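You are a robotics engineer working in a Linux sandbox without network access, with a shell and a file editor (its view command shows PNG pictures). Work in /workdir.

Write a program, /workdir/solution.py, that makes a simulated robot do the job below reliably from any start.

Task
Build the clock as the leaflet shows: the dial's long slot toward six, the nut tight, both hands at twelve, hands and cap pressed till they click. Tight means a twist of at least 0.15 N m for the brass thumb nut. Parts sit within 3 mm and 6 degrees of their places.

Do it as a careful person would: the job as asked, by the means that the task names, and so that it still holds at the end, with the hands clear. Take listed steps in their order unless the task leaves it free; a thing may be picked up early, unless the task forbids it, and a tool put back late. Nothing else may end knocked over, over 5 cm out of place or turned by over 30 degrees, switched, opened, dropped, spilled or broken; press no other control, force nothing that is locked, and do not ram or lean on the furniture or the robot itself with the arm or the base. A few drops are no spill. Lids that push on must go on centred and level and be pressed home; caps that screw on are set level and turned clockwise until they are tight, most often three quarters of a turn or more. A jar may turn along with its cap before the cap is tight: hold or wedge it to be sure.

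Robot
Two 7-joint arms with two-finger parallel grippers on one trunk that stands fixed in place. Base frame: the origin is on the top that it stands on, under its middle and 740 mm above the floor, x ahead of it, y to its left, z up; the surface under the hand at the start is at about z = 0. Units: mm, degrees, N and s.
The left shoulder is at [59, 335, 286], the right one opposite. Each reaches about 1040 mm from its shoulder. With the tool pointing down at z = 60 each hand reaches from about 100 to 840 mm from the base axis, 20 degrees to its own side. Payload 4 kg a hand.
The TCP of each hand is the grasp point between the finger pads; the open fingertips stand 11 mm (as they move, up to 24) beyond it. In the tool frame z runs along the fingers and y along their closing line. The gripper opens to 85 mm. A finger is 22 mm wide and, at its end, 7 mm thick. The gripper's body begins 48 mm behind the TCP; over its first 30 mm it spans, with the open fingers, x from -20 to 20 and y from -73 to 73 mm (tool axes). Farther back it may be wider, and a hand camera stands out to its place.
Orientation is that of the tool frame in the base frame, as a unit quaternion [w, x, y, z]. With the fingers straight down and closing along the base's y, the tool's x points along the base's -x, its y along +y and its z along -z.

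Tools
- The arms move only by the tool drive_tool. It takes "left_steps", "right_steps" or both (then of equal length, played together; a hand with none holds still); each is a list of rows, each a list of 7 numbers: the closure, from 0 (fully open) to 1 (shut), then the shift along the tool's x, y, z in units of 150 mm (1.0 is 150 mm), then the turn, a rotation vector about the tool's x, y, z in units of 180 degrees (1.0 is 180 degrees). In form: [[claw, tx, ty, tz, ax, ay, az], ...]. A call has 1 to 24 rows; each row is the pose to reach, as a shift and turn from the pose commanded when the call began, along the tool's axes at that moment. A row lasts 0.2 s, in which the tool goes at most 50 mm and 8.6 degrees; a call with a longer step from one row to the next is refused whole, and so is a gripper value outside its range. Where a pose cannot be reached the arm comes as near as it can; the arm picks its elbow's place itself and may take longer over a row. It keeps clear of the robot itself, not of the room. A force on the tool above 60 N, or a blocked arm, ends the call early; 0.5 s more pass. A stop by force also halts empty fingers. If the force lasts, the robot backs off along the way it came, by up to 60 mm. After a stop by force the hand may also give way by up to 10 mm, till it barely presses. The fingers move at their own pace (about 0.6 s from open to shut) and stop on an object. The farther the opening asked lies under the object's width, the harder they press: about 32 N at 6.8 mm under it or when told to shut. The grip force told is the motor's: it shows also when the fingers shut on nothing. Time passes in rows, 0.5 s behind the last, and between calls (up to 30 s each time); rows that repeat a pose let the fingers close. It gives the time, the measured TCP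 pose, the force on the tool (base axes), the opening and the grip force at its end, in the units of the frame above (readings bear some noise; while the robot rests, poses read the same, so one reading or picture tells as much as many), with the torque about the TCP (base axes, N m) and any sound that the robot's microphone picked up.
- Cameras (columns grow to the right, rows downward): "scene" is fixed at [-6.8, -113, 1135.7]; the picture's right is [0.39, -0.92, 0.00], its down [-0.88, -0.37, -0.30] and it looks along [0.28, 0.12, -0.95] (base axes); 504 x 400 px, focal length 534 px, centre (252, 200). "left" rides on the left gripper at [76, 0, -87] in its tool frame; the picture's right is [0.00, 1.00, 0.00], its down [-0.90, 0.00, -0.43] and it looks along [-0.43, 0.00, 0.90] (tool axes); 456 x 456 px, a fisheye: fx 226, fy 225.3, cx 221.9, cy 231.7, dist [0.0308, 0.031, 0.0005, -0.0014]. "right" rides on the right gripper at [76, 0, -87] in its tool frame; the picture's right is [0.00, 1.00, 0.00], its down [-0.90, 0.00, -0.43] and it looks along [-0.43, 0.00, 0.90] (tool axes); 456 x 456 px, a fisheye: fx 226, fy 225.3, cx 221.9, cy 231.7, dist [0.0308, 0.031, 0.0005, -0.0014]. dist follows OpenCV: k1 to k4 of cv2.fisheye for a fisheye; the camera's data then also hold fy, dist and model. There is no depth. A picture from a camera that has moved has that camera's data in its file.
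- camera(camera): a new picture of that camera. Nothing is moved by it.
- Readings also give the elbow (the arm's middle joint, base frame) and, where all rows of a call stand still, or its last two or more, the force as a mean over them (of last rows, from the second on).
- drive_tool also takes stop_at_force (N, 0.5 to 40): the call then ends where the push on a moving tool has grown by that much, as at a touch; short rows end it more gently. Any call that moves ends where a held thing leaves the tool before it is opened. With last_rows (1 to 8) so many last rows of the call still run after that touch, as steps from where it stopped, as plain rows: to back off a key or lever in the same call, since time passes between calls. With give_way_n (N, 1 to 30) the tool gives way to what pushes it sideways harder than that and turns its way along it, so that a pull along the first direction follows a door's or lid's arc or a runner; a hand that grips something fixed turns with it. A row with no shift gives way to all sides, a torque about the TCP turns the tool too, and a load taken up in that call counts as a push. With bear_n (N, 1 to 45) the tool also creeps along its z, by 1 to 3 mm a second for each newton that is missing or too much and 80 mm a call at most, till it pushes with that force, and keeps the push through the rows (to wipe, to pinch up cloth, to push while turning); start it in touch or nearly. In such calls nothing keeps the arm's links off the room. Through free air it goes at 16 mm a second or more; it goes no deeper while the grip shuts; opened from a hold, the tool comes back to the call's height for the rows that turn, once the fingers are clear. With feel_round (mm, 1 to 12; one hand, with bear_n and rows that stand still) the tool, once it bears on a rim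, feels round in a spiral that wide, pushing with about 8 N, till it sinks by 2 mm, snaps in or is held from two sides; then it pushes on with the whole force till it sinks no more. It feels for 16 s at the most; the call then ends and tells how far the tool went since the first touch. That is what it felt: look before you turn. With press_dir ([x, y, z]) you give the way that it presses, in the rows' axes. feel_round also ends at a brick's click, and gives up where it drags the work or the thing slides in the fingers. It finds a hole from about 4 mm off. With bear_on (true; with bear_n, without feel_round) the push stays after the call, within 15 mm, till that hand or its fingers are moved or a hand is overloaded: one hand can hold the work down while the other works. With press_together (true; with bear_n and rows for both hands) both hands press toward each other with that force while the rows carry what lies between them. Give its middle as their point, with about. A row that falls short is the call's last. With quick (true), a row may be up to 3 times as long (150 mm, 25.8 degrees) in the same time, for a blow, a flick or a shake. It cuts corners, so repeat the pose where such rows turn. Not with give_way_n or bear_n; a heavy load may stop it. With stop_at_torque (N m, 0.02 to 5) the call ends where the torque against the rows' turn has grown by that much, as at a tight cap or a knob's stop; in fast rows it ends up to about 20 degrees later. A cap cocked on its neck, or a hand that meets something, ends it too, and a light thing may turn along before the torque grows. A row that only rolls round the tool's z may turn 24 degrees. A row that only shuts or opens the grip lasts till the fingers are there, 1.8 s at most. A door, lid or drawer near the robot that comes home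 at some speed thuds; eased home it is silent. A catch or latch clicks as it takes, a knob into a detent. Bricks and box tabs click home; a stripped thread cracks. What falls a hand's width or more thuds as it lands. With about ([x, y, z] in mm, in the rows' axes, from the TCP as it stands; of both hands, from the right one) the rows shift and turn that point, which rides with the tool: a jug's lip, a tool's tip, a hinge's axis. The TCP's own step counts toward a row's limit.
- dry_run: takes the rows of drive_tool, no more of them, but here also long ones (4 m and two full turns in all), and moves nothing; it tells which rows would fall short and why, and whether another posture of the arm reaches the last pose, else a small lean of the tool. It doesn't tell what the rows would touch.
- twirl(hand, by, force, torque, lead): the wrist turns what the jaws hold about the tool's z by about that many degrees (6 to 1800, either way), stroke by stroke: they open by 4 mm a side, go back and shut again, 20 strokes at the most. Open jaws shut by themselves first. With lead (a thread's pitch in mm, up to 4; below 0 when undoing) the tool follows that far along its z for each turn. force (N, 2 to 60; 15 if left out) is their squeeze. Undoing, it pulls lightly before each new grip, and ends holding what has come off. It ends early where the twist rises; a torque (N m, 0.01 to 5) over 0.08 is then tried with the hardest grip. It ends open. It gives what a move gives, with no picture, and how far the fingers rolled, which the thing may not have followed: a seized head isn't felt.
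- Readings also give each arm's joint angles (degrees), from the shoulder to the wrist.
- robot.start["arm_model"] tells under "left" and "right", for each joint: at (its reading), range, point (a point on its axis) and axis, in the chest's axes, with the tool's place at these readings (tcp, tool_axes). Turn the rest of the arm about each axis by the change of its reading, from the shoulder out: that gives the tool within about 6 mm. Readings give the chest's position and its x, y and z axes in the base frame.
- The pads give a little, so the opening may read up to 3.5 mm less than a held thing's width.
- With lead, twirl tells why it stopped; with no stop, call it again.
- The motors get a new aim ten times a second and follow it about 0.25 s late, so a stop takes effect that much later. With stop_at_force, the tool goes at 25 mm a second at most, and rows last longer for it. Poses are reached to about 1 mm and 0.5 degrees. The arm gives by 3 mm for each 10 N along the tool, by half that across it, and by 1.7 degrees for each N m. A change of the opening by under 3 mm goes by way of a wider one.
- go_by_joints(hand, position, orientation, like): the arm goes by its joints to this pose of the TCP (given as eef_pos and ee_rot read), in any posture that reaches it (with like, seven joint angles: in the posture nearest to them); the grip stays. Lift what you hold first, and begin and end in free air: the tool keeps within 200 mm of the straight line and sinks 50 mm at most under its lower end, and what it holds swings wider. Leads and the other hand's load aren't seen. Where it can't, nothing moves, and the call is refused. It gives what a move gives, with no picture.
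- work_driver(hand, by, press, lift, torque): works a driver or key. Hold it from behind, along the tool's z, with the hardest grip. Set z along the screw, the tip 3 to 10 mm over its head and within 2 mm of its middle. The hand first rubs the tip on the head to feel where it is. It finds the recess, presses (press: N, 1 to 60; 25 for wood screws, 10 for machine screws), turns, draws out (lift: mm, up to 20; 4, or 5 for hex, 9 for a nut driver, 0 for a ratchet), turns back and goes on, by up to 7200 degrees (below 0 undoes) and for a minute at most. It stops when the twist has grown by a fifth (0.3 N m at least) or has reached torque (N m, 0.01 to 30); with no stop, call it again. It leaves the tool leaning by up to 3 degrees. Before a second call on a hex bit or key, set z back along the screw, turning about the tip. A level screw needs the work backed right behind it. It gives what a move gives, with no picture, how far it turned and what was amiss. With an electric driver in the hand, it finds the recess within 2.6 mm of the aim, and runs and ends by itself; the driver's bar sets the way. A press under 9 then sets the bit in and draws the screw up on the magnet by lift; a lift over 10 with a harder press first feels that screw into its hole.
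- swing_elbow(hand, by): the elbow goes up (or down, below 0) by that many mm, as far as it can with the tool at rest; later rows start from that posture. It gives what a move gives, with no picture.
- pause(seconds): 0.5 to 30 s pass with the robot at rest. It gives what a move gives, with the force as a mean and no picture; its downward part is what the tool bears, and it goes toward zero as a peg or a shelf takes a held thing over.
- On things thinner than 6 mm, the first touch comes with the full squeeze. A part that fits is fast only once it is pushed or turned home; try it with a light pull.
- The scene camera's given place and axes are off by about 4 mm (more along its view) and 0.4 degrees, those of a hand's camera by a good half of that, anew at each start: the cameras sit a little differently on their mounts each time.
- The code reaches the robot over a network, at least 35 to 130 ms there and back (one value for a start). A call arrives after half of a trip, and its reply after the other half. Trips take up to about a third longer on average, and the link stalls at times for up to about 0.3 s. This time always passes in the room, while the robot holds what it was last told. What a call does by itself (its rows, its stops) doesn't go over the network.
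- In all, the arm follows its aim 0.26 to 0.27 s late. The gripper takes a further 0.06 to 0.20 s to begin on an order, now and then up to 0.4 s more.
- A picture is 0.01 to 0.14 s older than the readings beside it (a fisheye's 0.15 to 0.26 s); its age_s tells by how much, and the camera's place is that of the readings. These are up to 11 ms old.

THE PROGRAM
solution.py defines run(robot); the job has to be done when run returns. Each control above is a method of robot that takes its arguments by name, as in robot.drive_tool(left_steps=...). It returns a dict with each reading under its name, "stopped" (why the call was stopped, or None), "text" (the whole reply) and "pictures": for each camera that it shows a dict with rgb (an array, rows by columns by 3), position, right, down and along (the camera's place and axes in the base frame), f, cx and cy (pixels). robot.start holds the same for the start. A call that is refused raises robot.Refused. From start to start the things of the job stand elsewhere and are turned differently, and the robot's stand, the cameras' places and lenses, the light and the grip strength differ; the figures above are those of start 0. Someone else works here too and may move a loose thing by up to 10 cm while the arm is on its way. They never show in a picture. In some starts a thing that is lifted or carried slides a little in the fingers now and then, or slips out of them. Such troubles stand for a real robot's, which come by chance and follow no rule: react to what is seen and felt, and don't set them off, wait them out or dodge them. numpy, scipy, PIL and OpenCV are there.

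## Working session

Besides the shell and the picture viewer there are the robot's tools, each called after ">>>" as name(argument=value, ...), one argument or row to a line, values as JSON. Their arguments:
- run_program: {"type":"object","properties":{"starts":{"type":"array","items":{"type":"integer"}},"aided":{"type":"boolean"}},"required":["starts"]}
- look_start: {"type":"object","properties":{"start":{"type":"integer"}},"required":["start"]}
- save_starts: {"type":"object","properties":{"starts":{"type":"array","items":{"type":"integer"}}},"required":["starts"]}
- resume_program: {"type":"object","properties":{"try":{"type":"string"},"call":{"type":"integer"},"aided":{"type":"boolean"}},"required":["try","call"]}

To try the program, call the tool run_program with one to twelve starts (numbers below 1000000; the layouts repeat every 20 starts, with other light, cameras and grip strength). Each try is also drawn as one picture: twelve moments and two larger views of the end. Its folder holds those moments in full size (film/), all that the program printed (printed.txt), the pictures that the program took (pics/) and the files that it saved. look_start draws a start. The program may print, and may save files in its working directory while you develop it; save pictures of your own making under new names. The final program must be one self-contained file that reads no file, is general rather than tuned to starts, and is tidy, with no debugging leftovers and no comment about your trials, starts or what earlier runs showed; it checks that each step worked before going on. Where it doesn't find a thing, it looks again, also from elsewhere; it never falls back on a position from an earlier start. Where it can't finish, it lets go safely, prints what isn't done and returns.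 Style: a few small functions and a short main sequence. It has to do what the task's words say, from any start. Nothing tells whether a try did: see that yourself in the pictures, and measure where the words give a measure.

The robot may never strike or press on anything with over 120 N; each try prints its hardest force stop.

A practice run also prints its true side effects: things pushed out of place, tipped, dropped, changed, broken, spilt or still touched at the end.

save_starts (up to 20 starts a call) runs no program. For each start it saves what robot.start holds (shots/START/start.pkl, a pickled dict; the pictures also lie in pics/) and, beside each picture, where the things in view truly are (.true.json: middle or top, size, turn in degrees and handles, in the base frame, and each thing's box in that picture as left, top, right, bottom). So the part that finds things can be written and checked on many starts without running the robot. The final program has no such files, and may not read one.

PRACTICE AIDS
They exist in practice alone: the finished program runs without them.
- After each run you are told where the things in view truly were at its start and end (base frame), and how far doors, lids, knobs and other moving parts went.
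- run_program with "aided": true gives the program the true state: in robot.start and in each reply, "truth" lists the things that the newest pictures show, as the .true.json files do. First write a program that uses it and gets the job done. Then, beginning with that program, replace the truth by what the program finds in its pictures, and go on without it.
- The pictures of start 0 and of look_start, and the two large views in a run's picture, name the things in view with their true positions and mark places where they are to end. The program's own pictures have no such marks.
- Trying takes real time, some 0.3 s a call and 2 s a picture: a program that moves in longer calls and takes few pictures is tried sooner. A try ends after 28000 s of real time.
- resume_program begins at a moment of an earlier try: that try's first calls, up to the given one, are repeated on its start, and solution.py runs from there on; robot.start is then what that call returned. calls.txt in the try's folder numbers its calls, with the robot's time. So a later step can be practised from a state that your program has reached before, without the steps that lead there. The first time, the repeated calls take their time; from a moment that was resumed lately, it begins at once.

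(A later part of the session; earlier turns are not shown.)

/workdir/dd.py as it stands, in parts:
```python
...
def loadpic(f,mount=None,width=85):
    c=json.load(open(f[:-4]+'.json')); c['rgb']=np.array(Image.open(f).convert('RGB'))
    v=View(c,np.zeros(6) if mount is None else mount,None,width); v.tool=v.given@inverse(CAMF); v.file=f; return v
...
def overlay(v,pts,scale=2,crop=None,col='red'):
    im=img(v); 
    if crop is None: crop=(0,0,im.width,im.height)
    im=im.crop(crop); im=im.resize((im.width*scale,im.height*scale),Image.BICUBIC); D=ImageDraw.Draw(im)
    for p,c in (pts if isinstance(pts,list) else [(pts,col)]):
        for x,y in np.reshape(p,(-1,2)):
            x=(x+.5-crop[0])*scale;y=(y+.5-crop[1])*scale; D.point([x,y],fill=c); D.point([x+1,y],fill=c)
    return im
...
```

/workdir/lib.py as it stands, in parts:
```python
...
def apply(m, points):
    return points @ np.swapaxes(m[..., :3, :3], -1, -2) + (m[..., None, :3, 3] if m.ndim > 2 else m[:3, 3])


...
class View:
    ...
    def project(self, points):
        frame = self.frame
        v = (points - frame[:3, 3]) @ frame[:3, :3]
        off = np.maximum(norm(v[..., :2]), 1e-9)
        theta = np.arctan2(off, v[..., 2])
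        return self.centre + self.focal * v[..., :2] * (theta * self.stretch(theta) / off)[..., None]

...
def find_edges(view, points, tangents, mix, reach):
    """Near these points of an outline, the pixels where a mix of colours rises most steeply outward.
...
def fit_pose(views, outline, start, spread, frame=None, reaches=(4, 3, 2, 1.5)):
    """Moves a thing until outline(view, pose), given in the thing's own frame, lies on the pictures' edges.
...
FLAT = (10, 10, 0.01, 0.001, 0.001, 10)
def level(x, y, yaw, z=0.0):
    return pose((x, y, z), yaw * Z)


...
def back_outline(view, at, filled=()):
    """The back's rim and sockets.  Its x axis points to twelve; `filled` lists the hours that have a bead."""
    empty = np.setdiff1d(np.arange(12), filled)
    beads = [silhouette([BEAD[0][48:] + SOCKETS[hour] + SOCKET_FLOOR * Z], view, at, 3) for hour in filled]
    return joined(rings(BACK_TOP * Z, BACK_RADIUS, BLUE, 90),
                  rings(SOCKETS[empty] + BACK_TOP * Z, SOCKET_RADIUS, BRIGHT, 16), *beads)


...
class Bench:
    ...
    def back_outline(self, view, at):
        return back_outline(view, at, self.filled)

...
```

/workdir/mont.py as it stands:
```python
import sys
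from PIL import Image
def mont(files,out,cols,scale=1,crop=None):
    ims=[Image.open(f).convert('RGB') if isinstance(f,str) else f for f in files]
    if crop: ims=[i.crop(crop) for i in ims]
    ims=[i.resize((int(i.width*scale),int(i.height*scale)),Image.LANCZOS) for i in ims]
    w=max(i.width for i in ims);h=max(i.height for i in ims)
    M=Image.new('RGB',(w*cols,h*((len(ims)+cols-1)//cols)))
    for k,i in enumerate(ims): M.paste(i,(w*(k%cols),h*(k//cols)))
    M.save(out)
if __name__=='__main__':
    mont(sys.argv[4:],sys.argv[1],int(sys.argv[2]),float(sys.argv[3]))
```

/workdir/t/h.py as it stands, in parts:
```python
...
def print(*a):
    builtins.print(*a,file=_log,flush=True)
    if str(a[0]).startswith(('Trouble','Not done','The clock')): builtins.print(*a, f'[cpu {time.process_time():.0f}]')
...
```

>>> run_program(
  starts=[0,2,6,17],
)

```text
start 0: the program crashed; ended at 266 s after 151 calls; force stops 0; side effects: none; picture: runs/029_start0/film.png
truly, at the start (base frame, mm): oak clock back middle [266.0, -74.0, 33.0], turned -98.0 degrees; orange glass bead middle [374.0, 392.0, 10.0], turned -69.0 degrees; green glass bead middle [417.0, 334.0, 10.0], turned 152.0 degrees; green glass bead middle [120.0, 146.0, 10.0], turned 112.0 degrees; blue glass bead middle [445.0, 139.0, 19.0], turned -90.0 degrees; green glass bead middle [209.0, 229.0, 10.0], turned 162.0 degrees; green glass bead middle [486.0, 57.0, 10.0], turned 160.0 degrees; blue glass bead middle [387.0, 271.0, 19.0], turned -90.0 degrees; green glass bead middle [208.0, 138.0, 10.0], turned 48.0 degrees; green glass bead middle [307.0, 329.0, 10.0], turned -13.0 degrees; blue glass bead middle [193.0, 288.0, 10.0], turned 42.0 degrees; green glass bead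 middle [247.0, 332.0, 10.0], turned 88.0 degrees; green glass bead middle [288.0, 391.0, 10.0], turned 4.0 degrees; sand dollar dial middle [413.0, -395.0, 38.0], turned -90.0 degrees; brass thumb nut middle [429.0, -253.0, 17.0], turned 113.0 degrees; short hour hand middle [363.0, -539.0, 3.0], turned 39.0 degrees
truly, at the end (base frame, mm): oak clock back middle [266.0, -74.0, 33.0], turned -98.0 degrees; orange glass bead middle [374.0, 392.0, 10.0], turned -69.0 degrees; green glass bead middle [417.0, 334.0, 10.0], turned 152.0 degrees; green glass bead middle [120.0, 146.0, 10.0], turned 112.0 degrees; blue glass bead middle [445.0, 139.0, 19.0], turned -90.0 degrees; green glass bead middle [209.0, 229.0, 10.0], turned 162.0 degrees; green glass bead middle [486.0, 57.0, 10.0], turned 160.0 degrees; blue glass bead middle [387.0, 271.0, 19.0], turned -90.0 degrees; green glass bead middle [208.0, 138.0, 10.0], turned 48.0 degrees; green glass bead middle [307.0, 329.0, 10.0], turned -13.0 degrees; blue glass bead middle [193.0, 288.0, 10.0], turned 42.0 degrees; green glass bead middle [247.0, 332.0, 10.0], turned 88.0 degrees; green glass bead middle [288.0, 391.0, 10.0], turned 4.0 degrees; sand dollar dial middle [273.0, -107.0, 53.0], turned -45.0 degrees; brass thumb nut middle [429.0, -253.0, 17.0], turned 113.0 degrees; short hour hand middle [363.0, -539.0, 3.0], turned 39.0 degrees
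Trouble: the dial slipped from the hands. [cpu 5]
Trouble: the back or the dial is not to be seen. [cpu 9]
Traceback (most recent call last):
  File "solution.py", line 1788, in run
    while left and persist(bench, *left[0][1:]):
                   ~~~~~~~^^^^^^^^^^^^^^^^^^^^^
  File "solution.py", line 1761, in persist
    step(bench, *arguments)
    ~~~~^^^^^^^^^^^^^^^^^^^
  File "solution.py", line 1497, in fit_dial
    dial, views = see_dial(bench, bench.take(bench.arms[1]), bench.stand[:3, 3])
                                                             ~~~~~~~~~~~^^^^^^^
TypeError: 'NoneType' object is not subscriptable

start 2: the program ran to its end; ended at 1869 s after 985 calls; force stops 0; side effects: none; picture: runs/029_start2/film.png
truly, at the start (base frame, mm): oak clock back middle [281.0, -96.0, 33.0], turned 95.0 degrees; orange glass bead middle [117.0, 194.0, 10.0], turned 146.0 degrees; green glass bead middle [313.0, 79.0, 10.0], turned 105.0 degrees; green glass bead middle [240.0, 331.0, 10.0], turned 58.0 degrees; blue glass bead middle [187.0, 78.0, 9.0], turned 173.0 degrees; green glass bead middle [406.0, 87.0, 10.0], turned -146.0 degrees; green glass bead middle [167.0, 146.0, 10.0], turned -88.0 degrees; blue glass bead middle [395.0, 371.0, 10.0], turned 89.0 degrees; green glass bead middle [368.0, 333.0, 10.0], turned -171.0 degrees; green glass bead middle [198.0, 329.0, 10.0], turned -37.0 degrees; blue glass bead middle [324.0, 350.0, 10.0], turned 169.0 degrees; green glass bead middle [165.0, 283.0, 10.0], turned 154.0 degrees; green glass bead middle [365.0, 68.0, 10.0], turned -3.0 degrees; sand dollar dial middle [363.0, -395.0, 38.0], turned -90.0 degrees; brass thumb nut middle [301.0, -296.0, 17.0],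 turned -28.0 degrees; short hour hand middle [239.0, -445.0, 15.0], turned 93.0 degrees
truly, at the end (base frame, mm): oak clock back middle [283.0, -99.0, 33.0], turned 96.0 degrees; orange glass bead middle [195.0, -108.0, 25.0], turned -56.0 degrees; green glass bead middle [236.0, -17.0, 25.0], turned 126.0 degrees; green glass bead middle [181.0, 50.0, 10.0], turned -125.0 degrees; blue glass bead middle [306.0, -197.0, 25.0], turned -149.0 degrees; green glass bead middle [254.0, -189.0, 25.0], turned -58.0 degrees; green glass bead middle [335.0, -6.0, 25.0], turned 174.0 degrees; blue glass bead middle [395.0, -87.0, 25.0], turned -99.0 degrees; green glass bead middle [354.0, -177.0, 25.0], turned 90.0 degrees; green glass bead middle [376.0, -38.0, 25.0], turned 75.0 degrees; blue glass bead middle [284.0, 2.0, 25.0], turned -109.0 degrees; green glass bead middle [204.0, -57.0, 25.0], turned -154.0 degrees; green glass bead middle [387.0, -138.0, 25.0], turned -12.0 degrees; sand dollar dial middle [295.0, -98.0, 36.0], turned 95.0 degrees; brass thumb nut middle [295.0, -97.0, 42.0], turned -15.0 degrees; short hour hand middle [239.0, -446.0, 15.0], turned 93.0 degrees
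Trouble: the back is not to be seen. [cpu 34]
Trouble: the back is not to be seen. [cpu 41]
Trouble: the back is not to be seen. [cpu 48]
Trouble: the green bead is not in its socket. [cpu 57]
Trouble: the green bead is not in the fingers. [cpu 62]
Trouble: the green bead is not in the fingers. [cpu 66]
Trouble: the green bead slipped in the fingers. [cpu 71]
Trouble: the green bead is not in the fingers. [cpu 76]
Trouble: the green bead is not in the fingers. [cpu 81]
Trouble: the back is not to be seen. [cpu 87]
Not done: a green bead at 11, the hour hand, the minute hand, the cap. [cpu 88]

start 6: the program ran to its end; ended at 1334 s after 707 calls; force stops 0; side effects: none; picture: runs/029_start6/film.png
truly, at the start (base frame, mm): oak clock back middle [264.0, -130.0, 33.0], turned -90.0 degrees; orange glass bead middle [97.0, 171.0, 10.0], turned 165.0 degrees; green glass bead middle [347.0, 292.0, 10.0], turned 4.0 degrees; green glass bead middle [88.0, 222.0, 10.0], turned -158.0 degrees; blue glass bead middle [310.0, 25.0, 10.0], turned 37.0 degrees; green glass bead middle [76.0, 52.0, 10.0], turned -1.0 degrees; green glass bead middle [82.0, 102.0, 10.0], turned 142.0 degrees; blue glass bead middle [125.0, 127.0, 10.0], turned -165.0 degrees; green glass bead middle [169.0, 298.0, 10.0], turned 178.0 degrees; green glass bead middle [172.0, 222.0, 19.0], turned 104.0 degrees; blue glass bead middle [93.0, -144.0, 10.0], turned 79.0 degrees; green glass bead middle [-27.0, 224.0, 10.0], turned -145.0 degrees; green glass bead middle [396.0, 152.0, 10.0], turned -177.0 degrees; sand dollar dial middle [313.0, -445.0, 38.0], turned -90.0 degrees; brass thumb nut middle [369.0, -288.0, 11.0], turned 69.0 degrees; short hour hand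 middle [134.0, -567.0, 3.0], turned -139.0 degrees
truly, at the end (base frame, mm): oak clock back middle [264.0, -130.0, 33.0], turned -90.0 degrees; orange glass bead middle [97.0, 171.0, 10.0], turned 165.0 degrees; green glass bead middle [88.0, 222.0, 10.0], turned -158.0 degrees; blue glass bead middle [310.0, 25.0, 10.0], turned 37.0 degrees; green glass bead middle [76.0, 52.0, 10.0], turned -1.0 degrees; green glass bead middle [82.0, 102.0, 10.0], turned 142.0 degrees; blue glass bead middle [125.0, 127.0, 10.0], turned -165.0 degrees; green glass bead middle [172.0, 222.0, 19.0], turned 104.0 degrees; blue glass bead middle [93.0, -144.0, 10.0], turned 79.0 degrees; green glass bead middle [-27.0, 224.0, 10.0], turned -145.0 degrees; green glass bead middle [396.0, 152.0, 10.0], turned -177.0 degrees; sand dollar dial middle [250.0, -130.0, 36.0], turned -90.0 degrees; brass thumb nut middle [58.0, 3.0, 5.0], turned -167.0 degrees; short hour hand middle [134.0, -567.0, 3.0], turned -139.0 degrees; long minute hand middle [267.0, -325.0, 15.0], turned -114.0 degrees; brass centre cap middle [203.0, -365.0, 18.0], turned -100.0 degrees
Trouble: the nut will not stand. [cpu 20]
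Trouble: the nut is not in the fingers. [cpu 25]
Trouble: no nut is to be found. [cpu 35]
Trouble: no nut is to be found. [cpu 47]
Trouble: the right hand cannot get there. [cpu 56]
Trouble: the right hand cannot get there. [cpu 64]
Trouble: no nut is to be found. [cpu 76]
Not done: the nut on the thread, the nut tight, the orange bead at 12, a blue bead at 3, a blue bead at 6, a blue bead at 9, a green bead at 1, a green bead at 2, a green bead at 4, a green bead at 5, a green bead at 7, a green bead at 8, a green bead at 10, a green bead at 11, the hour hand, the minute hand, the cap. [cpu 76]

start 17: the program ran to its end; ended at 1049 s after 498 calls; force stops 0; side effects: none; picture: runs/029_start17/film.png
truly, at the start (base frame, mm): oak clock back middle [360.0, -146.0, 33.0], turned 86.0 degrees; orange glass bead middle [193.0, 198.0, 10.0], turned 161.0 degrees; green glass bead middle [437.0, 22.0, 10.0], turned 179.0 degrees; green glass bead middle [300.0, 360.0, 10.0], turned -148.0 degrees; blue glass bead middle [445.0, 89.0, 19.0], turned -90.0 degrees; green glass bead middle [227.0, 24.0, 9.0], turned -26.0 degrees; green glass bead middle [246.0, 353.0, 10.0], turned -173.0 degrees; blue glass bead middle [431.0, 285.0, 10.0], turned 77.0 degrees; green glass bead middle [229.0, 209.0, 10.0], turned -12.0 degrees; green glass bead middle [311.0, 290.0, 10.0], turned -57.0 degrees; blue glass bead middle [79.0, 216.0, 10.0], turned -139.0 degrees; green glass bead middle [188.0, 147.0, 10.0], turned -158.0 degrees; green glass bead middle [187.0, 8.0, 10.0], turned -81.0 degrees; sand dollar dial middle [413.0, -445.0, 38.0], turned -90.0 degrees; brass thumb nut middle [453.0, -354.0, 17.0], turned -155.0 degrees; short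 hour hand middle [207.0, -539.0, 3.0], turned -92.0 degrees
truly, at the end (base frame, mm): oak clock back middle [360.0, -145.0, 33.0], turned 86.0 degrees; orange glass bead middle [273.0, -139.0, 25.0], turned 111.0 degrees; green glass bead middle [437.0, 22.0, 10.0], turned 179.0 degrees; green glass bead middle [300.0, 360.0, 10.0], turned -148.0 degrees; blue glass bead middle [471.0, -153.0, 25.0], turned 146.0 degrees; green glass bead middle [227.0, 24.0, 9.0], turned -26.0 degrees; green glass bead middle [246.0, 353.0, 10.0], turned -173.0 degrees; blue glass bead middle [380.0, -47.0, 25.0], turned -61.0 degrees; green glass bead middle [229.0, 209.0, 10.0], turned -12.0 degrees; green glass bead middle [311.0, 290.0, 10.0], turned -57.0 degrees; blue glass bead middle [54.0, 271.0, 10.0], turned -141.0 degrees; green glass bead middle [188.0, 147.0, 10.0], turned -158.0 degrees; green glass bead middle [187.0, 8.0, 10.0], turned -81.0 degrees; sand dollar dial middle [373.0, -146.0, 36.0], turned 85.0 degrees; brass thumb nut middle [372.0, -146.0, 42.0], turned -142.0 degrees; short hour hand middle [207.0, -539.0, 3.0], turned -92.0 degrees
Trouble: the blue bead is not in the fingers. [cpu 19]
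Trouble: the blue bead cannot be grasped where it lies. [cpu 23]
Trouble: the blue bead cannot be grasped where it lies. [cpu 27]
Trouble: the blue bead cannot be grasped where it lies. [cpu 32]
Trouble: the blue bead cannot be grasped where it lies. [cpu 36]
Trouble: the blue bead cannot be grasped where it lies. [cpu 40]
Trouble: the blue bead cannot be grasped where it lies. [cpu 45]
Not done: a blue bead at 9, a green bead at 1, a green bead at 2, a green bead at 4, a green bead at 5, a green bead at 7, a green bead at 8, a green bead at 10, a green bead at 11, the hour hand, the minute hand, the cap. [cpu 45]
```

```bash
cd /workdir
cat runs/029_start0/log.txt; grep -v -E 'twirl|lower|socket|width' runs/029_start6/log.txt | cut -c1-220 | head -70
```

```text
   cal right [0.88, 2.41, 2.28, -0.15, 0.02, 0.0] [252.8 -73.2] -8.3 0.91 0.49
   cal left [-0.25, -0.72, 0.92, -0.32, 0.45, 0.04] [253.5 -73. ] -8.4 0.94 0.49
== done finding the parts 75.7
   dial [ 413.  -395.3   36.5] 0.2 0.67
   cradle [array([95., 15.]), array([275.,  15.])] 40.0
   squeeze 11.96586352234404
   squeeze -0.42476703068128874
Trouble: the dial slipped from the hands.
Trouble: the back or the dial is not to be seen.
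   cal right [0.35, 0.25, 1.84, -0.44, -0.08, -0.01] [ 252.4 -130. ] 0.1 0.96 0.52
   cal left [1.18, 1.61, -2.64, -0.37, 0.12, 0.01] [ 251.4 -129.6] -0.2 0.91 0.57
== done finding the parts 73.0
   dial [ 314.9 -445.1   35.9] 0.1 0.76
   cradle [array([105.,  15.]), array([285.,  15.])] 20.0
   squeeze 14.68064267102265
   squeeze 11.693960728792817
   squeeze 10.886073960363674
   squeeze 13.8266312107629
   held dial [ 0.4  0.6 -1.8] [-1.3  0.9 21.1] 0.46
   back [ 251.5 -129.9] 0.2 0.69
== done the dial on the shaft 156.6
   dial [ 250.  -130.4   33.4] 22.9 0.85
   back [ 250.4 -129.6] -0.2 0.74
     ~ drive_tool None stopped in row 11 (left hand): the force on the tool changed by as muc
   spin -24.1 -0.21805993262372425 [ 0.7 -2.4  3. ]
   spun [0.  1.6 3.6] [0. 0. 0.]
   dial [ 250.1 -129.2   33.8] 0.3 0.86
   back [ 250.8 -129.6] -0.1 0.88
== done the long slot toward six 183.2
   saw nut right [ 372. -288.   10.] (array([ 370.7, -291.4,    8.9]), np.float64(46.0)) [(0.0, 0.64, 0.7), (46.0, 0.93, 0.81), (32.0, 0.49, 0.73), (10.0, 0.42, 0.72)]
   pick left lean 11.0 yaw 80.0 cost 10.3
   down left [130.    0.    1.5] tilt 0.0 lean 45.0
   saw nut left [130.   0.   6.] (array([131.6,  -0.2,   0.8]), np.float64(0.0)) [(0.0, 0.91, 0.86)]
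   pick left lean 15.0 yaw -45.0 cost 4.2
   down left [130.   -0.    1.5] tilt 0.0 lean 15.0
   saw nut left [130.   0.   6.] (array([130.3,   0.2,   0.5]), np.float64(0.0)) [(0.0, 0.91, 0.83)]
   pick left lean 15.0 yaw -45.0 cost 4.2
   down left [130.    0.    1.5] tilt 0.0 lean 15.0
   saw nut left [130.   0.   6.] (array([130.4,   0.5,   0.3]), np.float64(0.0)) [(0.0, 0.96, 0.83)]
   pick left lean 15.0 yaw -45.0 cost 4.2
   down left [130.    0.    1.5] tilt 0.0 lean 15.0
Trouble: the nut will not stand.
   back [ 251.1 -129.7] -0.0 0.95
   on shaft nut [-0.2 -2.6 51.4] -0.0 0.24 -0.04
   saw nut left [131.  -1.  10.] (array([130.4,   0.5,   1.7]), np.float64(0.0)) [(0.0, 0.93, 0.82)]
   pick left lean 15.0 yaw -45.0 cost 5.0
Trouble: the nut is not in the fingers.
   back [ 250.7 -129.8] -0.1 0.74
   on shaft nut [-2.6  3.3 49.4] 0.0 0.31 -0.01
Trouble: no nut is to be found.
   back [ 251.2 -129.7] -0.1 0.82
   on shaft nut [-2.4  0.1 50.6] -0.0 0.28 -0.01
Trouble: no nut is to be found.
   back [ 251.4 -130.3] -0.1 0.83
   on shaft nut [-1.5 -3.5 52.6] 0.0 0.27 -0.04
Trouble: the right hand cannot get there.
   back [ 251.3 -129.7] -0.1 0.77
   on shaft nut [-1.7 -2.8 51.7] 0.0 0.26 -0.04
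   saw nut right [ 203. -366.   10.] None [(0.0, 0.4, 0.4), (93.0, 0.41, 0.51), (87.0, 0.44, 0.51), (57.0, 0.46, 0.49)]
Trouble: the right hand cannot get there.
   back [ 251.4 -129.9] -0.1 0.86
   on shaft nut [-1.8  0.1 51. ] -0.0 0.29 -0.02
Trouble: no nut is to be found.
Not done: the nut on the thread, the nut tight, the orange bead at 12, a blue bead at 3, a blue bead at 6, a blue bead at 9, a green bead at 1, a green bead at 2, a green bead at 4, a green bead at 5, a green bead at 7, 
```

View /workdir/runs/029_start0/film.png

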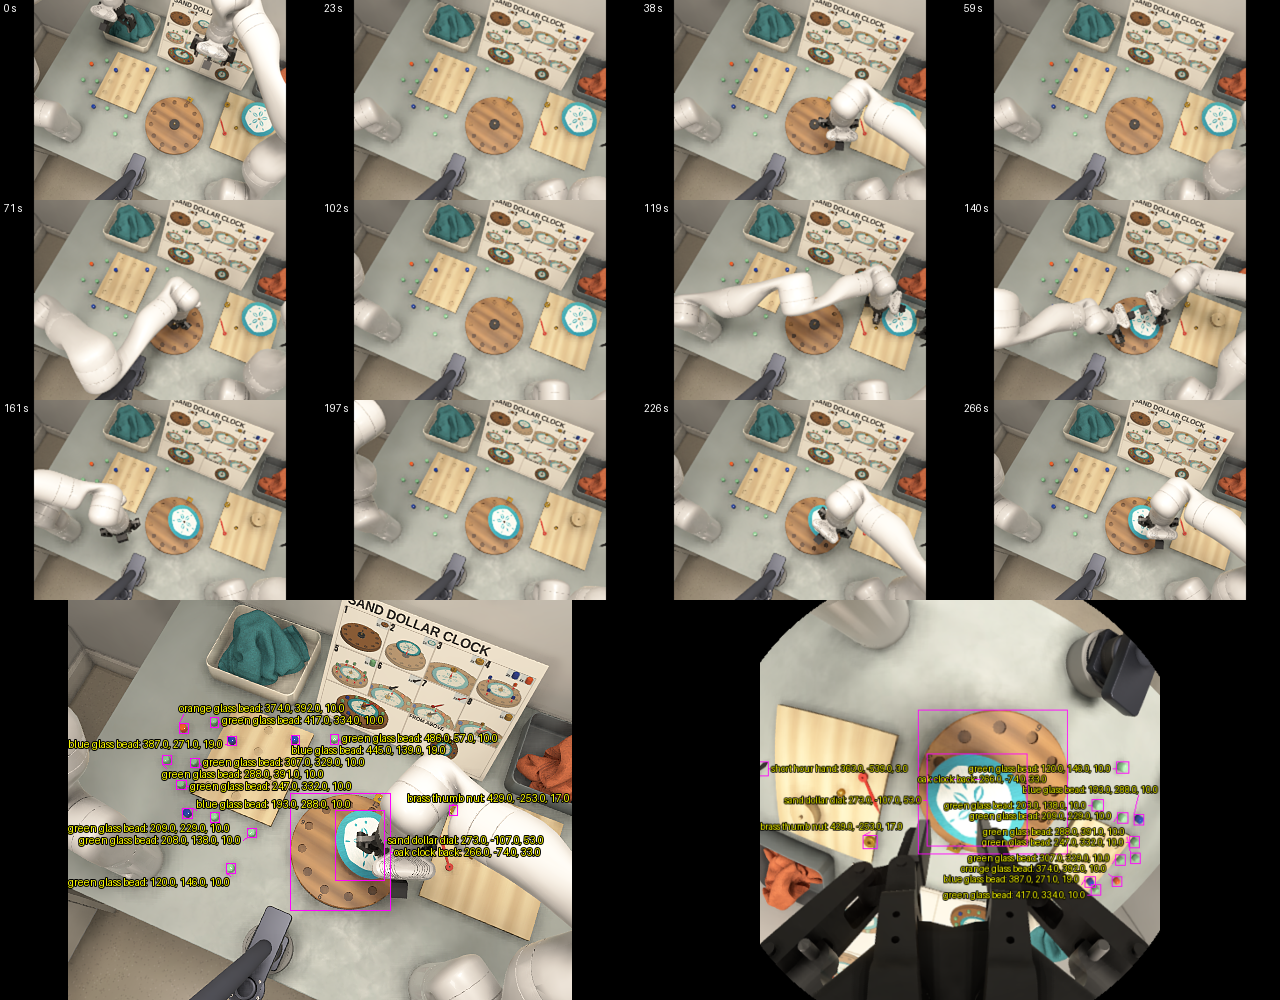

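```bash
cd /workdir && sed -n 55,95p runs/029_start0/calls.txt | tr '\n' ';'; echo; ls -la --time-style=full-iso runs/029_start*/{solution.py,film.png,log.txt} | awk '{print $7,$9}'; sed -n 60,95p runs/029_start6/calls.txt | tr '\n' ';'
```

```text
55 90.8 s drive_tool;56 91.6 s drive_tool;57 101.6 s go_by_joints;58 102.5 s drive_tool;59 103.7 s drive_tool;60 112.0 s go_by_joints;61 113.5 s drive_tool;62 116.0 s drive_tool;63 118.9 s drive_tool;64 119.9 s drive_tool;65 120.7 s drive_tool;66 121.5 s drive_tool;67 122.3 s drive_tool;68 123.1 s drive_tool;69 123.9 s drive_tool;70 124.7 s drive_tool;71 125.5 s drive_tool;72 126.2 s drive_tool;73 127.1 s drive_tool;74 128.4 s drive_tool;75 129.7 s drive_tool;76 131.2 s drive_tool;77 132.8 s drive_tool;78 134.4 s drive_tool;79 136.0 s drive_tool;80 137.6 s drive_tool;81 139.2 s drive_tool;82 140.2 s drive_tool;83 141.4 s drive_tool;84 143.0 s drive_tool;85 146.6 s go_by_joints;86 147.8 s drive_tool;87 152.0 s go_by_joints;88 152.1 s camera;89 155.0 s go_by_joints;90 155.1 s camera;91 160.8 s go_by_joints;92 160.9 s camera;93 162.8 s drive_tool;94 162.9 s camera;95 166.5 s go_by_joints;
00:00:00.000000000 runs/029_start0/film.png
15:59:45.921254876 runs/029_start0/log.txt
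15:54:31.935526768 runs/029_start0/solution.py
00:00:00.000000000 runs/029_start17/film.png
16:21:21.433196696 runs/029_start17/log.txt
15:54:30.453234057 runs/029_start17/solution.py
00:00:00.000000000 runs/029_start2/film.png
16:39:15.957481062 runs/029_start2/log.txt
15:54:32.118415716 runs/029_start2/solution.py
00:00:00.000000000 runs/029_start6/film.png
16:25:57.517184297 runs/029_start6/log.txt
15:54:31.585515465 runs/029_start6/solution.py
60 102.8 s drive_tool;61 104.1 s drive_tool;62 111.2 s go_by_joints;63 112.6 s drive_tool;64 115.2 s drive_tool;65 118.0 s drive_tool;66 119.1 s drive_tool;67 120.0 s drive_tool;68 120.8 s drive_tool;69 121.7 s drive_tool;70 122.6 s drive_tool;71 123.4 s drive_tool;72 124.2 s drive_tool;73 125.1 s drive_tool;74 126.0 s drive_tool;75 127.4 s drive_tool;76 128.6 s drive_tool;77 130.9 s drive_tool;78 133.1 s drive_tool;79 135.3 s drive_tool;80 136.2 s drive_tool;81 137.0 s drive_tool;82 137.2 s camera;83 137.3 s camera;84 138.4 s drive_tool;85 139.3 s drive_tool;86 144.7 s drive_tool;87 148.6 s drive_tool;88 151.0 s drive_tool;89 152.3 s drive_tool;90 153.5 s drive_tool;91 154.9 s drive_tool;92 156.6 s drive_tool;93 159.9 s go_by_joints;94 162.6 s go_by_joints;95 162.7 s camera;
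```

```bash
cd /workdir && grep -v -E 'twirl|width' runs/029_start2/log.txt | cut -c1-200 | sed -n 1,175p
```

```text
   cal right [0.15, 2.81, -0.14, -0.51, -0.14, -0.01] [293.2 -96.3] -174.9 0.87 0.16
   cal left [-1.76, -1.32, -1.43, -0.45, -0.2, -0.01] [293.5 -94.9] -174.9 0.96 0.35
== done finding the parts 71.7
   dial [ 363.6 -396.4   35.7] 0.4 0.87
   cradle [array([105.,  15.]), array([285.,  15.])] 0.0
   squeeze 12.887889011375382
   squeeze 15.523860353610177
   squeeze 14.46084416234266
   squeeze 12.292192116239637
   held dial [-0.5  0.3 -0.4] [-0.7 -0.5  1.8] 0.71
   back [292.8 -95.5] -174.9 0.79
   lower [0. 0.] -0.1 (array([-1.7,  3.3]), array([-2.2,  4.8, -0.9])) (array([ 0.7, -2.3]), array([ 3. , -5. , -0.6]))
== done the dial on the shaft 151.2
   dial [292.6 -95.7  33.5] 3.8 0.92
   back [293.1 -95.2] -174.9 0.84
     ~ drive_tool None stopped in row 13 (left hand): the force on the tool changed by as muc
   spin -80.0 -0.2189043489053688 [1.1 0.7 1.6]
   spun [-1.2 -0.6  3.5] [ 0.1  0.1 -0. ]
   dial [292.9 -95.   34.7] -73.3 0.67
   back [293.5 -94.8] -175.0 0.88
     ~ drive_tool None stopped in row 13 (left hand): the force on the tool changed by as muc
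   spin -80.0 -0.018852938033063538 [0.9 1.7 2.1]
   spun [-0.4 -0.8  2.2] [0. 0. 0.]
   dial [293.9 -93.2  34.4] -151.2 0.74
   back [293.9 -94.2] -175.0 0.95
     ~ drive_tool None stopped in row 14 (left hand): the force on the tool changed by as muc
   spin -24.9 -0.3192055532234832 [-1.6  1.9  5.4]
   spun [-1.  -1.3  3.3] [0.  0.1 0. ]
   dial [293.6 -95.2  34. ] -175.9 0.8
   back [294.1 -94.5] -174.8 0.89
== done the long slot toward six 216.9
   saw nut right [ 252. -390.   10.] None [(0.0, 0.36, 0.5), (89.0, 0.44, 0.59), (91.0, 0.49, 0.59), (33.0, 0.41, 0.57)]
   saw nut right [ 305. -291.   10.] (array([ 301.3, -297.9,   10.6]), np.float64(0.0)) [(0.0, 0.77, 0.75), (6.0, 0.77, 0.75), (0.0, 0.79, 0.75), (44.0, 0.52, 0.74)]
   pick left lean 0.0 yaw 30.0 cost 0.0
   back [293.1 -94.7] -175.0 0.98
   held nut [-1.2  0.1 -0. ] [-0. -0.  0.] 0.72
     ~ drive_tool None stopped in row 12 (left hand): the force on the tool changed by as muc
   lower [0. 0.] 0.4 (array([-0.2,  0.6]), array([-0.2,  0.1,  0.7]))
   back [293.6 -94.1] -174.8 0.87
   on shaft nut [ 0.3  0.2 45.9] 0.0 0.84 0.62
== done the nut on the thread 319.6
   back [294.4 -93.9] -175.0 0.87
   on shaft nut [ 0.1 -0.2 44.8] -0.0 0.87 0.58
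   back [294.1 -94.1] -174.8 0.68
   on shaft nut [ 0.2 -0.4 36.9] 0.0 0.83 0.46
   dial [293.3 -94.2  34.9] -176.1 0.62
   back [293.8 -93.9] -174.8 0.82
== done the nut tight 515.4
   saw orange bead left [117. 192.  10.] (array([117.2, 194. ,  -0.2]), np.float64(0.0)) [(0.0, 1.0, 0.9)]
   pick right lean 0.0 yaw 45.0 cost 3.6
   back [294.3 -94.2] -174.6 0.82
   held orange bead [ 0.5  1.4 -0. ] [ 0.  0. -0.] 0.97
     ~ drive_tool None stopped in row 7 (right hand): the force on the tool changed by as muc
   lower [0. 0.] 5.1 (array([-0.6, -0.2]), array([0.6, 0.8, 0. ]))
     ~ drive_tool None stopped in row 5 (right hand): the force on the tool changed by as muc
   lower [1.2 0. ] 5.5 (array([1.3, 0.3]), array([-0.6,  0.2,  0.2]))
     ~ drive_tool None stopped in row 3 (right hand): the force on the tool changed by as muc
   lower [0.6 1. ] 6.4 (array([-0. ,  2.1]), array([-0.7,  0.8,  0.6]))
     ~ drive_tool None stopped in row 6 (right hand): the force on the tool changed by as muc
   lower [-0.6  1. ] 5.1 (array([-0.6, -0.3]), array([-0.2, -0.8,  1.1]))
     ~ drive_tool None stopped in row 6 (right hand): the force on the tool changed by as muc
   lower [-1.2  0. ] 5.2 (array([-0.7,  0.1]), array([ 0.6, -0.1, -0.1]))
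   lower [-0.6 -1. ] -0.2 (array([-0.5, -0.6]), array([ 0.2, -0.1,  0.2]))
   back [294.4 -95. ] -174.7 0.84
   socket 0 [-1.  0.] 0.8
== done the orange bead at 12 584.0
   saw blue bead left [324. 350.  10.] (array([323.9, 350.1,   0.2]), np.float64(0.0)) [(0.0, 0.94, 0.8)]
   pick left lean 0.0 yaw 15.0 cost 0.0
   back [293.8 -94.4] -175.0 0.8
   held blue bead [-0.9 -0.2 -0. ] [0. 0. 0.] 0.97
   lower [0. 0.] 0.1 (array([0. , 0.2]), array([-0.2,  0.6, -0.5]))
   back [294.3 -94.7] -174.9 0.89
   socket 3 [0. 0.] 0.74
== done a blue bead at 3 622.3
   saw blue bead left [394. 372.  10.] (array([395.1, 371.9,   0.2]), np.float64(0.0)) [(0.0, 0.71, 0.78), (178.0, 0.76, 0.76), (15.0, 0.69, 0.73), (17.0, 0.56, 0.71)]
   pick left lean 0.0 yaw -150.0 cost 0.0
   back [294.3 -94.4] -174.9 0.68
   held blue bead [-1.4  0.9 -0. ] [-0. -0.  0.] 0.97
   lower [0. 0.] -0.4 (array([0.1, 0.4]), array([ 0.3,  0. , -0.1]))
   back [293.9 -93.8] -174.9 0.9
   socket 6 [1. 0.] 0.8
== done a blue bead at 6 656.3
   saw blue bead right [190.  79.  10.] (array([186.5,  68. ,   7.6]), np.float64(88.0)) [(0.0, 0.4, 0.7), (88.0, 0.87, 0.82), (91.0, 0.85, 0.81), (64.0, 0.74, 0.79)]
   pick right lean 33.0 yaw -97.0 cost 6.5
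   down right [155.   50.    1.5] tilt 0.0 lean 55.0
   saw blue bead right [155.  50.  11.] (array([155.6,  48.8,   3.3]), np.float64(0.0)) [(0.0, 0.85, 0.78), (9.0, 0.67, 0.82), (2.0, 0.82, 0.79), (179.0, 0.84, 0.76)]
   pick left lean 0.0 yaw -30.0 cost 0.0
   back [295.3 -94.4] -175.0 0.8
   held blue bead [ 0.5  1.4 -0. ] [ 0.  0. -0.] 1.0
   lower [0. 0.] 0.5 (array([ 0.3, -0.5]), array([-0.1, -0.6, -0.6]))
   back [294.1 -93.7] -175.0 0.78
   socket 9 [ 1. -1.] 0.74
== done a blue bead at 9 748.7
   saw green bead left [162. 276.  10.] (array([165.2, 283. ,   0.9]), np.float64(0.0)) [(0.0, 0.84, 0.74), (178.0, 0.81, 0.71), (27.0, 0.58, 0.67), (63.0, 0.58, 0.66)]
   pick right lean 0.0 yaw 105.0 cost 4.3
   back [294.2 -95.4] -174.8 0.82
   held green bead [ 0.7  1.2 -0. ] [ 0.  0. -0.] 0.79
   lower [0. 0.] 0.0 (array([-0.1,  0.5]), array([-0.4, -0.1,  0.1]))
   back [294.3 -94.9] -174.8 0.81
   socket 1 [1. 0.] 0.73
== done a green bead at 1 807.7
   saw green bead right [314.  79.  10.] (array([313.5,  77.8,  -1.4]), np.float64(0.0)) [(0.0, 0.69, 0.72), (175.0, 0.79, 0.72), (55.0, 0.67, 0.68), (51.0, 0.65, 0.68)]
   pick right lean 0.0 yaw 105.0 cost 0.1
   back [294.  -96.2] -174.8 0.79
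   held green bead [ 0.3  1.3 -0. ] [-0.  0. -0.] 0.94
   lower [0. 0.] -0.5 (array([-0.3, -0.7]), array([-0.6, -0.5,  0.1]))
   back [294.6 -95.2] -174.8 0.77
   socket 2 [0. 0.] 0.73
== done a green bead at 2 839.0
   saw green bead right [167. 149.  10.] (array([167.3, 145.2,   0.3]), np.float64(0.0)) [(0.0, 0.93, 0.72)]
   pick right lean 0.0 yaw -180.0 cost 0.0
   back [294.  -95.7] -174.8 0.75
   held green bead [ 0.2 -0.3 -0. ] [-0.  0.  0.] 1.0
   lower [0. 0.] 0.8 (array([0.1, 0.1]), array([-0.6, -0.2, -0.1]))
   back [293.6 -96.7] -174.8 0.73
   socket 4 [0. 1.] 0.81
== done a green bead at 4 868.2
   saw green bead left [199. 329.  10.] (array([197.5, 329.6,  -0.4]), np.float64(0.0)) [(0.0, 0.86, 0.68), (178.0, 0.78, 0.68), (14.0, 0.63, 0.66), (24.0, 0.64, 0.61)]
   pick right lean 0.0 yaw -90.0 cost 0.5
   back [294.  -95.8] -174.7 0.71
   held green bead [-0.3 -0.7 -0. ] [ 0.  0. -0.] 1.0
   lower [0. 0.] -0.5 (array([0.6, 0.2]), array([-0.3, -0.2,  0.5]))
   back [293.9 -95.8] -174.7 0.75
   socket 5 [2. 0.] 0.85
== done a green bead at 5 920.9
   saw green bead right [365.  67.  10.] (array([364.6,  67.2,   1.3]), np.float64(0.0)) [(0.0, 0.82, 0.74), (48.0, 0.62, 0.73), (55.0, 0.66, 0.71), (178.0, 0.81, 0.71)]
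   pick right lean 0.0 yaw -15.0 cost 0.0
   back [293.9 -95.8] -174.9 0.67
   held green bead [-0.5 -0.6  0. ] [ 0. -0. -0.] 1.0
   lower [0. 0.] -0.3 (array([0.3, 0.3]), array([-0.8, -0.1, -0.5]))
   back [293.  -96.4] -174.8 0.67
   socket 7 [ 2. -1.] 0.83
== done a green bead at 7 950.3
   saw green bead right [406.  87.  10.] (array([407.1,  87.4,  -0. ]), np.float64(0.0)) [(0.0, 0.74, 0.69), (15.0, 0.62, 0.66), (174.0, 0.86, 0.66), (55.0, 0.6, 0.64)]
   pick right lean 12.0 yaw -60.0 cost 7.3
   back [293.7 -95.3] -174.9 0.51
   back [295.  -95.7] -174.9 0.56
   back [293.8 -94.8] -174.8 0.52
Trouble: the back is not to be seen.
   down right [405.   50.    1.5] tilt 0.0 lean 12.0
   saw green bead left [367. 333.  10.] (array([368.3, 333.3,   0.7]), np.float64(0.0)) [(0.0, 0.84, 0.72), (177.0, 0.77, 0.71), (54.0, 0.68, 0.71), (21.0, 0.56, 0.7)]
   pick left lean 0.0 yaw 75.0 cost 0.2
   back [295.  -95.4] -175.0 0.57
   back [294.6 -93.8] -174.9 0.62
   held green bead [-0.5  0.6 -0. ] [0. 0. 0.] 1.0
   lower [0. 0.] 0.1 (array([0.1, 0.4]), array([ 0.6, -1.1, -0.4]))
   back [294.1 -93.7] -174.9 0.61
   socket 8 [1. 0.] 0.76
== done a green bead at 8 1092.9
   saw green bead left [405.  50.  10.] (array([405.2,  50.5,   0.3]), np.float64(0.0)) [(0.0, 0.84, 0.74), (178.0, 0.84, 0.72), (65.0, 0.71, 0.69), (25.0, 0.57, 0.68)]
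   pick left lean 0.0 yaw 150.0 cost 0.0
   back [294.4 -94.9] -175.0 0.5
   back [294.8 -94.7] -175.1 0.58
   back [294.1 -94.6] -175.0 0.55
Trouble: the back is not to be seen.
   down left [155.   25.    1.5] tilt 0.0 lean 0.0
   saw green bead left [241. 330.  10.] (array([240.7, 331.9,  -3.6]), np.float64(0.0)) [(0.0, 0.57, 0.69), (29.0, 0.57, 0.69), (91.0, 0.55, 0.66), (174.0, 0.64, 0.66)]
   pick right lean 12.0 yaw 105.0 cost 5.4
   back [294.4 -94.9] -174.8 0.57
   back [294.4 -95.8] -174.9 0.55
   back [293.3 -95.6] -174.7 0.58
Trouble: the back is not to be seen.
   down right [405.   50.    1.5] tilt 0.0 lean 12.0
   saw green bead right [155.  24.  10.] (array([154.7,  22.7,   0.9]), np.float64(0.0)) [(0.0, 0.9, 0.81)]
   pick left lean 0.0 yaw -135.0 cost 0.1
   back [294.3 -93.5] -175.0 0.56
   back [293.9 -94.4] -174.7 0.67
   held green bead [ 2.   0.1 -0. ] [ 0.  0. -0.] 0.97
   lower [0. 0.] 0.4 (array([0.1, 0.3]), array([ 0.3,  0.4, -0.3]))
   back [294.5 -94.1] -174.9 0.66
   socket 10 [ 0. -1.] 0.76
== done a green bead at 10 1352.0
   saw green bead left [404.  50.  10.] (array([405.6,  49.7,   0.4]), np.float64(0.0)) [(0.0, 0.77, 0.68), (178.0, 0.85, 0.69), (92.0, 0.67, 0.68), (92.0, 0.63, 0.68)]
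   pick left lean 0.0 yaw -150.0 cost 0.0
   back [294.3 -94.1] -174.8 0.59
```

```bash
cd /workdir && grep -v -E 'twirl' runs/029_start2/log.txt | cut -c1-170 | tail -48; ls runs/029_start2/pics | grep png | tail -150 | tr '\n' ' ' | cut -c1-1500
```

```text
   back [293.9 -94.4] -174.7 0.67
   held green bead [ 2.   0.1 -0. ] [ 0.  0. -0.] 0.97
   lower [0. 0.] 0.4 (array([0.1, 0.3]), array([ 0.3,  0.4, -0.3]))
   back [294.5 -94.1] -174.9 0.66
   socket 10 [ 0. -1.] 0.76
== done a green bead at 10 1352.0
   saw green bead left [404.  50.  10.] (array([405.6,  49.7,   0.4]), np.float64(0.0)) [(0.0, 0.77, 0.68), (178.0, 0.85, 0.69), (92.0, 0.67, 0.68), (92.0, 0.63, 0.68)]
   pick left lean 0.0 yaw -150.0 cost 0.0
   width 17.4 17.6
   back [294.3 -94.1] -174.8 0.59
   back [294.3 -93.9] -174.8 0.6
   held green bead [-0.1  0.3 -0. ] [-0.  0.  0.] 0.97
   lower [0. 0.] 0.4 (array([-0.4,  0.4]), array([ 0.5, -0.6,  0.7]))
   back [294.5 -94.1] -175.0 0.55
   back [294.2 -94.5] -175.1 0.53
   back [294.1 -94.5] -174.9 0.49
Trouble: the green bead is not in its socket.
   saw green bead right [ 212. -152.   28.] (array([ 210.9, -152.4,   16.8]), np.float64(0.0)) [(0.0, 0.6, 0.77), (14.0, 0.66, 0.79), (174.0, 0.65, 0.77), (23.0, 0.68, 0.
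   pick left lean 0.0 yaw -120.0 cost 1.0
   width 0.1 17.6
Trouble: the green bead is not in the fingers.
   saw green bead right [ 211. -152.   28.] (array([ 210.6, -153.2,   16.9]), np.float64(0.0)) [(0.0, 0.64, 0.77), (27.0, 0.54, 0.8), (169.0, 0.71, 0.76), (16.0, 0.66, 0.
   pick left lean 0.0 yaw -135.0 cost 1.1
   width 0.0 17.6
Trouble: the green bead is not in the fingers.
   saw green bead right [ 212. -154.   28.] (array([ 211.9, -154.5,   17.5]), np.float64(0.0)) [(0.0, 0.62, 0.78), (17.0, 0.72, 0.76), (8.0, 0.71, 0.74), (174.0, 0.71, 0.
   pick left lean 0.0 yaw -165.0 cost 1.4
   width 16.5 17.6
     ~ drive_tool None stopped in row 3 (left hand): the held thing left the tool; the comman
Trouble: the green bead slipped in the fingers.
   saw green bead right [ 213. -155.   28.] (array([ 212.2, -154.2,   16.2]), np.float64(0.0)) [(0.0, 0.74, 0.79), (21.0, 0.66, 0.78), (177.0, 0.8, 0.78), (9.0, 0.7, 0.77
   pick left lean 0.0 yaw -120.0 cost 1.5
   width 0.2 17.6
Trouble: the green bead is not in the fingers.
   saw green bead right [ 212. -154.   28.] (array([ 211.9, -154.4,   16.5]), np.float64(0.0)) [(0.0, 0.71, 0.78), (12.0, 0.72, 0.8), (170.0, 0.72, 0.77), (8.0, 0.76, 0.7
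   pick left lean 0.0 yaw -150.0 cost 1.2
   width 0.1 17.6
Trouble: the green bead is not in the fingers.
   saw green bead right [ 214. -156.   28.] (array([ 213.9, -157.9,   15.8]), np.float64(0.0)) [(0.0, 0.72, 0.79), (27.0, 0.7, 0.81), (176.0, 0.81, 0.79), (21.0, 0.67, 0.
   pick left lean 0.0 yaw -135.0 cost 2.0
   width 18.1 17.6
   back [295.9 -97.1] -173.8 0.54
   back [295.  -96.8] -173.6 0.58
   back [295.7 -98.3] -173.7 0.53
Trouble: the back is not to be seen.
   down left [180.   50.    1.5] tilt 0.0 lean 0.0
     ~ drive_tool None stopped in row 9 (left hand): the force on the tool changed by as much
Not done: a green bead at 11, the hour hand, the minute hand, the cap.
387_left.png 392_left.png 408_right.png 415_right.png 419_right.png 421_right.png 433_right.png 439_right.png 443_right.png 446_right.png 456_right.png 462_right.png 467_left.png 471_left.png 485_right.png 491_right.png 495_right.png 497_right.png 508_right.png 514_right.png 518_right.png 522_right.png 534_right.png 536_right.png 538_right.png 541_right.png 543_right.png 545_right.png 557_left.png 559_left.png 561_left.png 563_left.png 567_right.png 569_right.png 571_right.png 574_right.png 578_left.png 580_left.png 590_left.png 592_left.png 594_left.png 600_left.png 604_left.png 609_left.png 619_left.png 621_left.png 623_left.png 625_left.png 627_left.png 629_left.png 641_left.png 643_left.png 646_left.png 648_left.png 652_right.png 654_right.png 656_right.png 658_right.png 661_left.png 663_left.png 677_right.png 679_right.png 681_right.png 683_right.png 685_right.png 687_right.png 689_right.png 691_right.png 693_right.png 696_right.png 709_left.png 711_left.png 713_left.png 715_left.png 720_right.png 722_right.png 724_right.png 726_right.png 729_right.png 731_right.png 744_left.png 746_left.png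 748_left.png 754_left.png 758_left.png 760_left.png 771_left.png 773_left.png 775_left.png 781_left.png 783_left.png 786_left.png 788_left.png 791_left.png 793_left.png 796_left.png 804_left.png 806_left.png 808_left.png 811_left.png 816_right.png 818_right.png 820_right.png 822_right.png 824_right.png 828_right.png 842_left.png 844_left.png 846_left.png 848_left.png 853_right.png 85
```

```bash
cd /workdir && mkdir -p data && cp -r runs/029_start2 data/ && cp -r runs/029_start6 data/ && cp -r runs/029_start17 data/ && cat > t/d1.py <<'EOF'
import sys; sys.path.insert(0,'.')
from dd import *
M={'left':np.array([-1.76, -1.32, -1.43, -0.45, -0.2, -0.01]),'right':np.array([0.15, 2.81, -0.14, -0.51, -0.14, -0.01])}
ims=[]
back=level(294.3,-94.2,-174.9); filled=list(range(11))
for f,w in (('754_left',17),('760_left',17),('771_left',26),('775_left',26)):
    v=loadpic(f'data/029_start2/pics/{f}.png',M[f[4:]],w)
    at,share=fit_pose([v],lambda v,a:back_outline(v,a,filled),back,FLAT,reaches=(6,4,2,1.5)); print(f,at[:2,3],share)
    p,t,m=back_outline(v,at,filled); px,n,good,shown=find_edges(v,apply(at,p),t@at[:3,:3].T,m,1.5)
    u=v.project(apply(at,p)); ok=good&(np.abs(np.sum((px-u)*n,-1))<.8)
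    print(' rim',ok[:90].sum(),shown[:90].sum(),'beads',ok[106:].sum(),shown[106:].sum())
    ims.append(overlay(v,[(u[ok],'lime'),(u[shown&~ok],'red')],2,(60,20,420,340)))
mont(ims,'v/a.png',2)
EOF
python3 t/d1.py
```

```text
754_left [294.43 -94.18] 0.6138613861386139
 rim 47 53 beads 62 133
760_left [295.88 -94.93] 0.6428571428571429
 rim 23 36 beads 32 48
771_left [294.28 -94.12] 0.5803108808290155
 rim 36 51 beads 65 126
775_left [294.3  -93.95] 0.5979381443298969
 rim 38 51 beads 62 126
```

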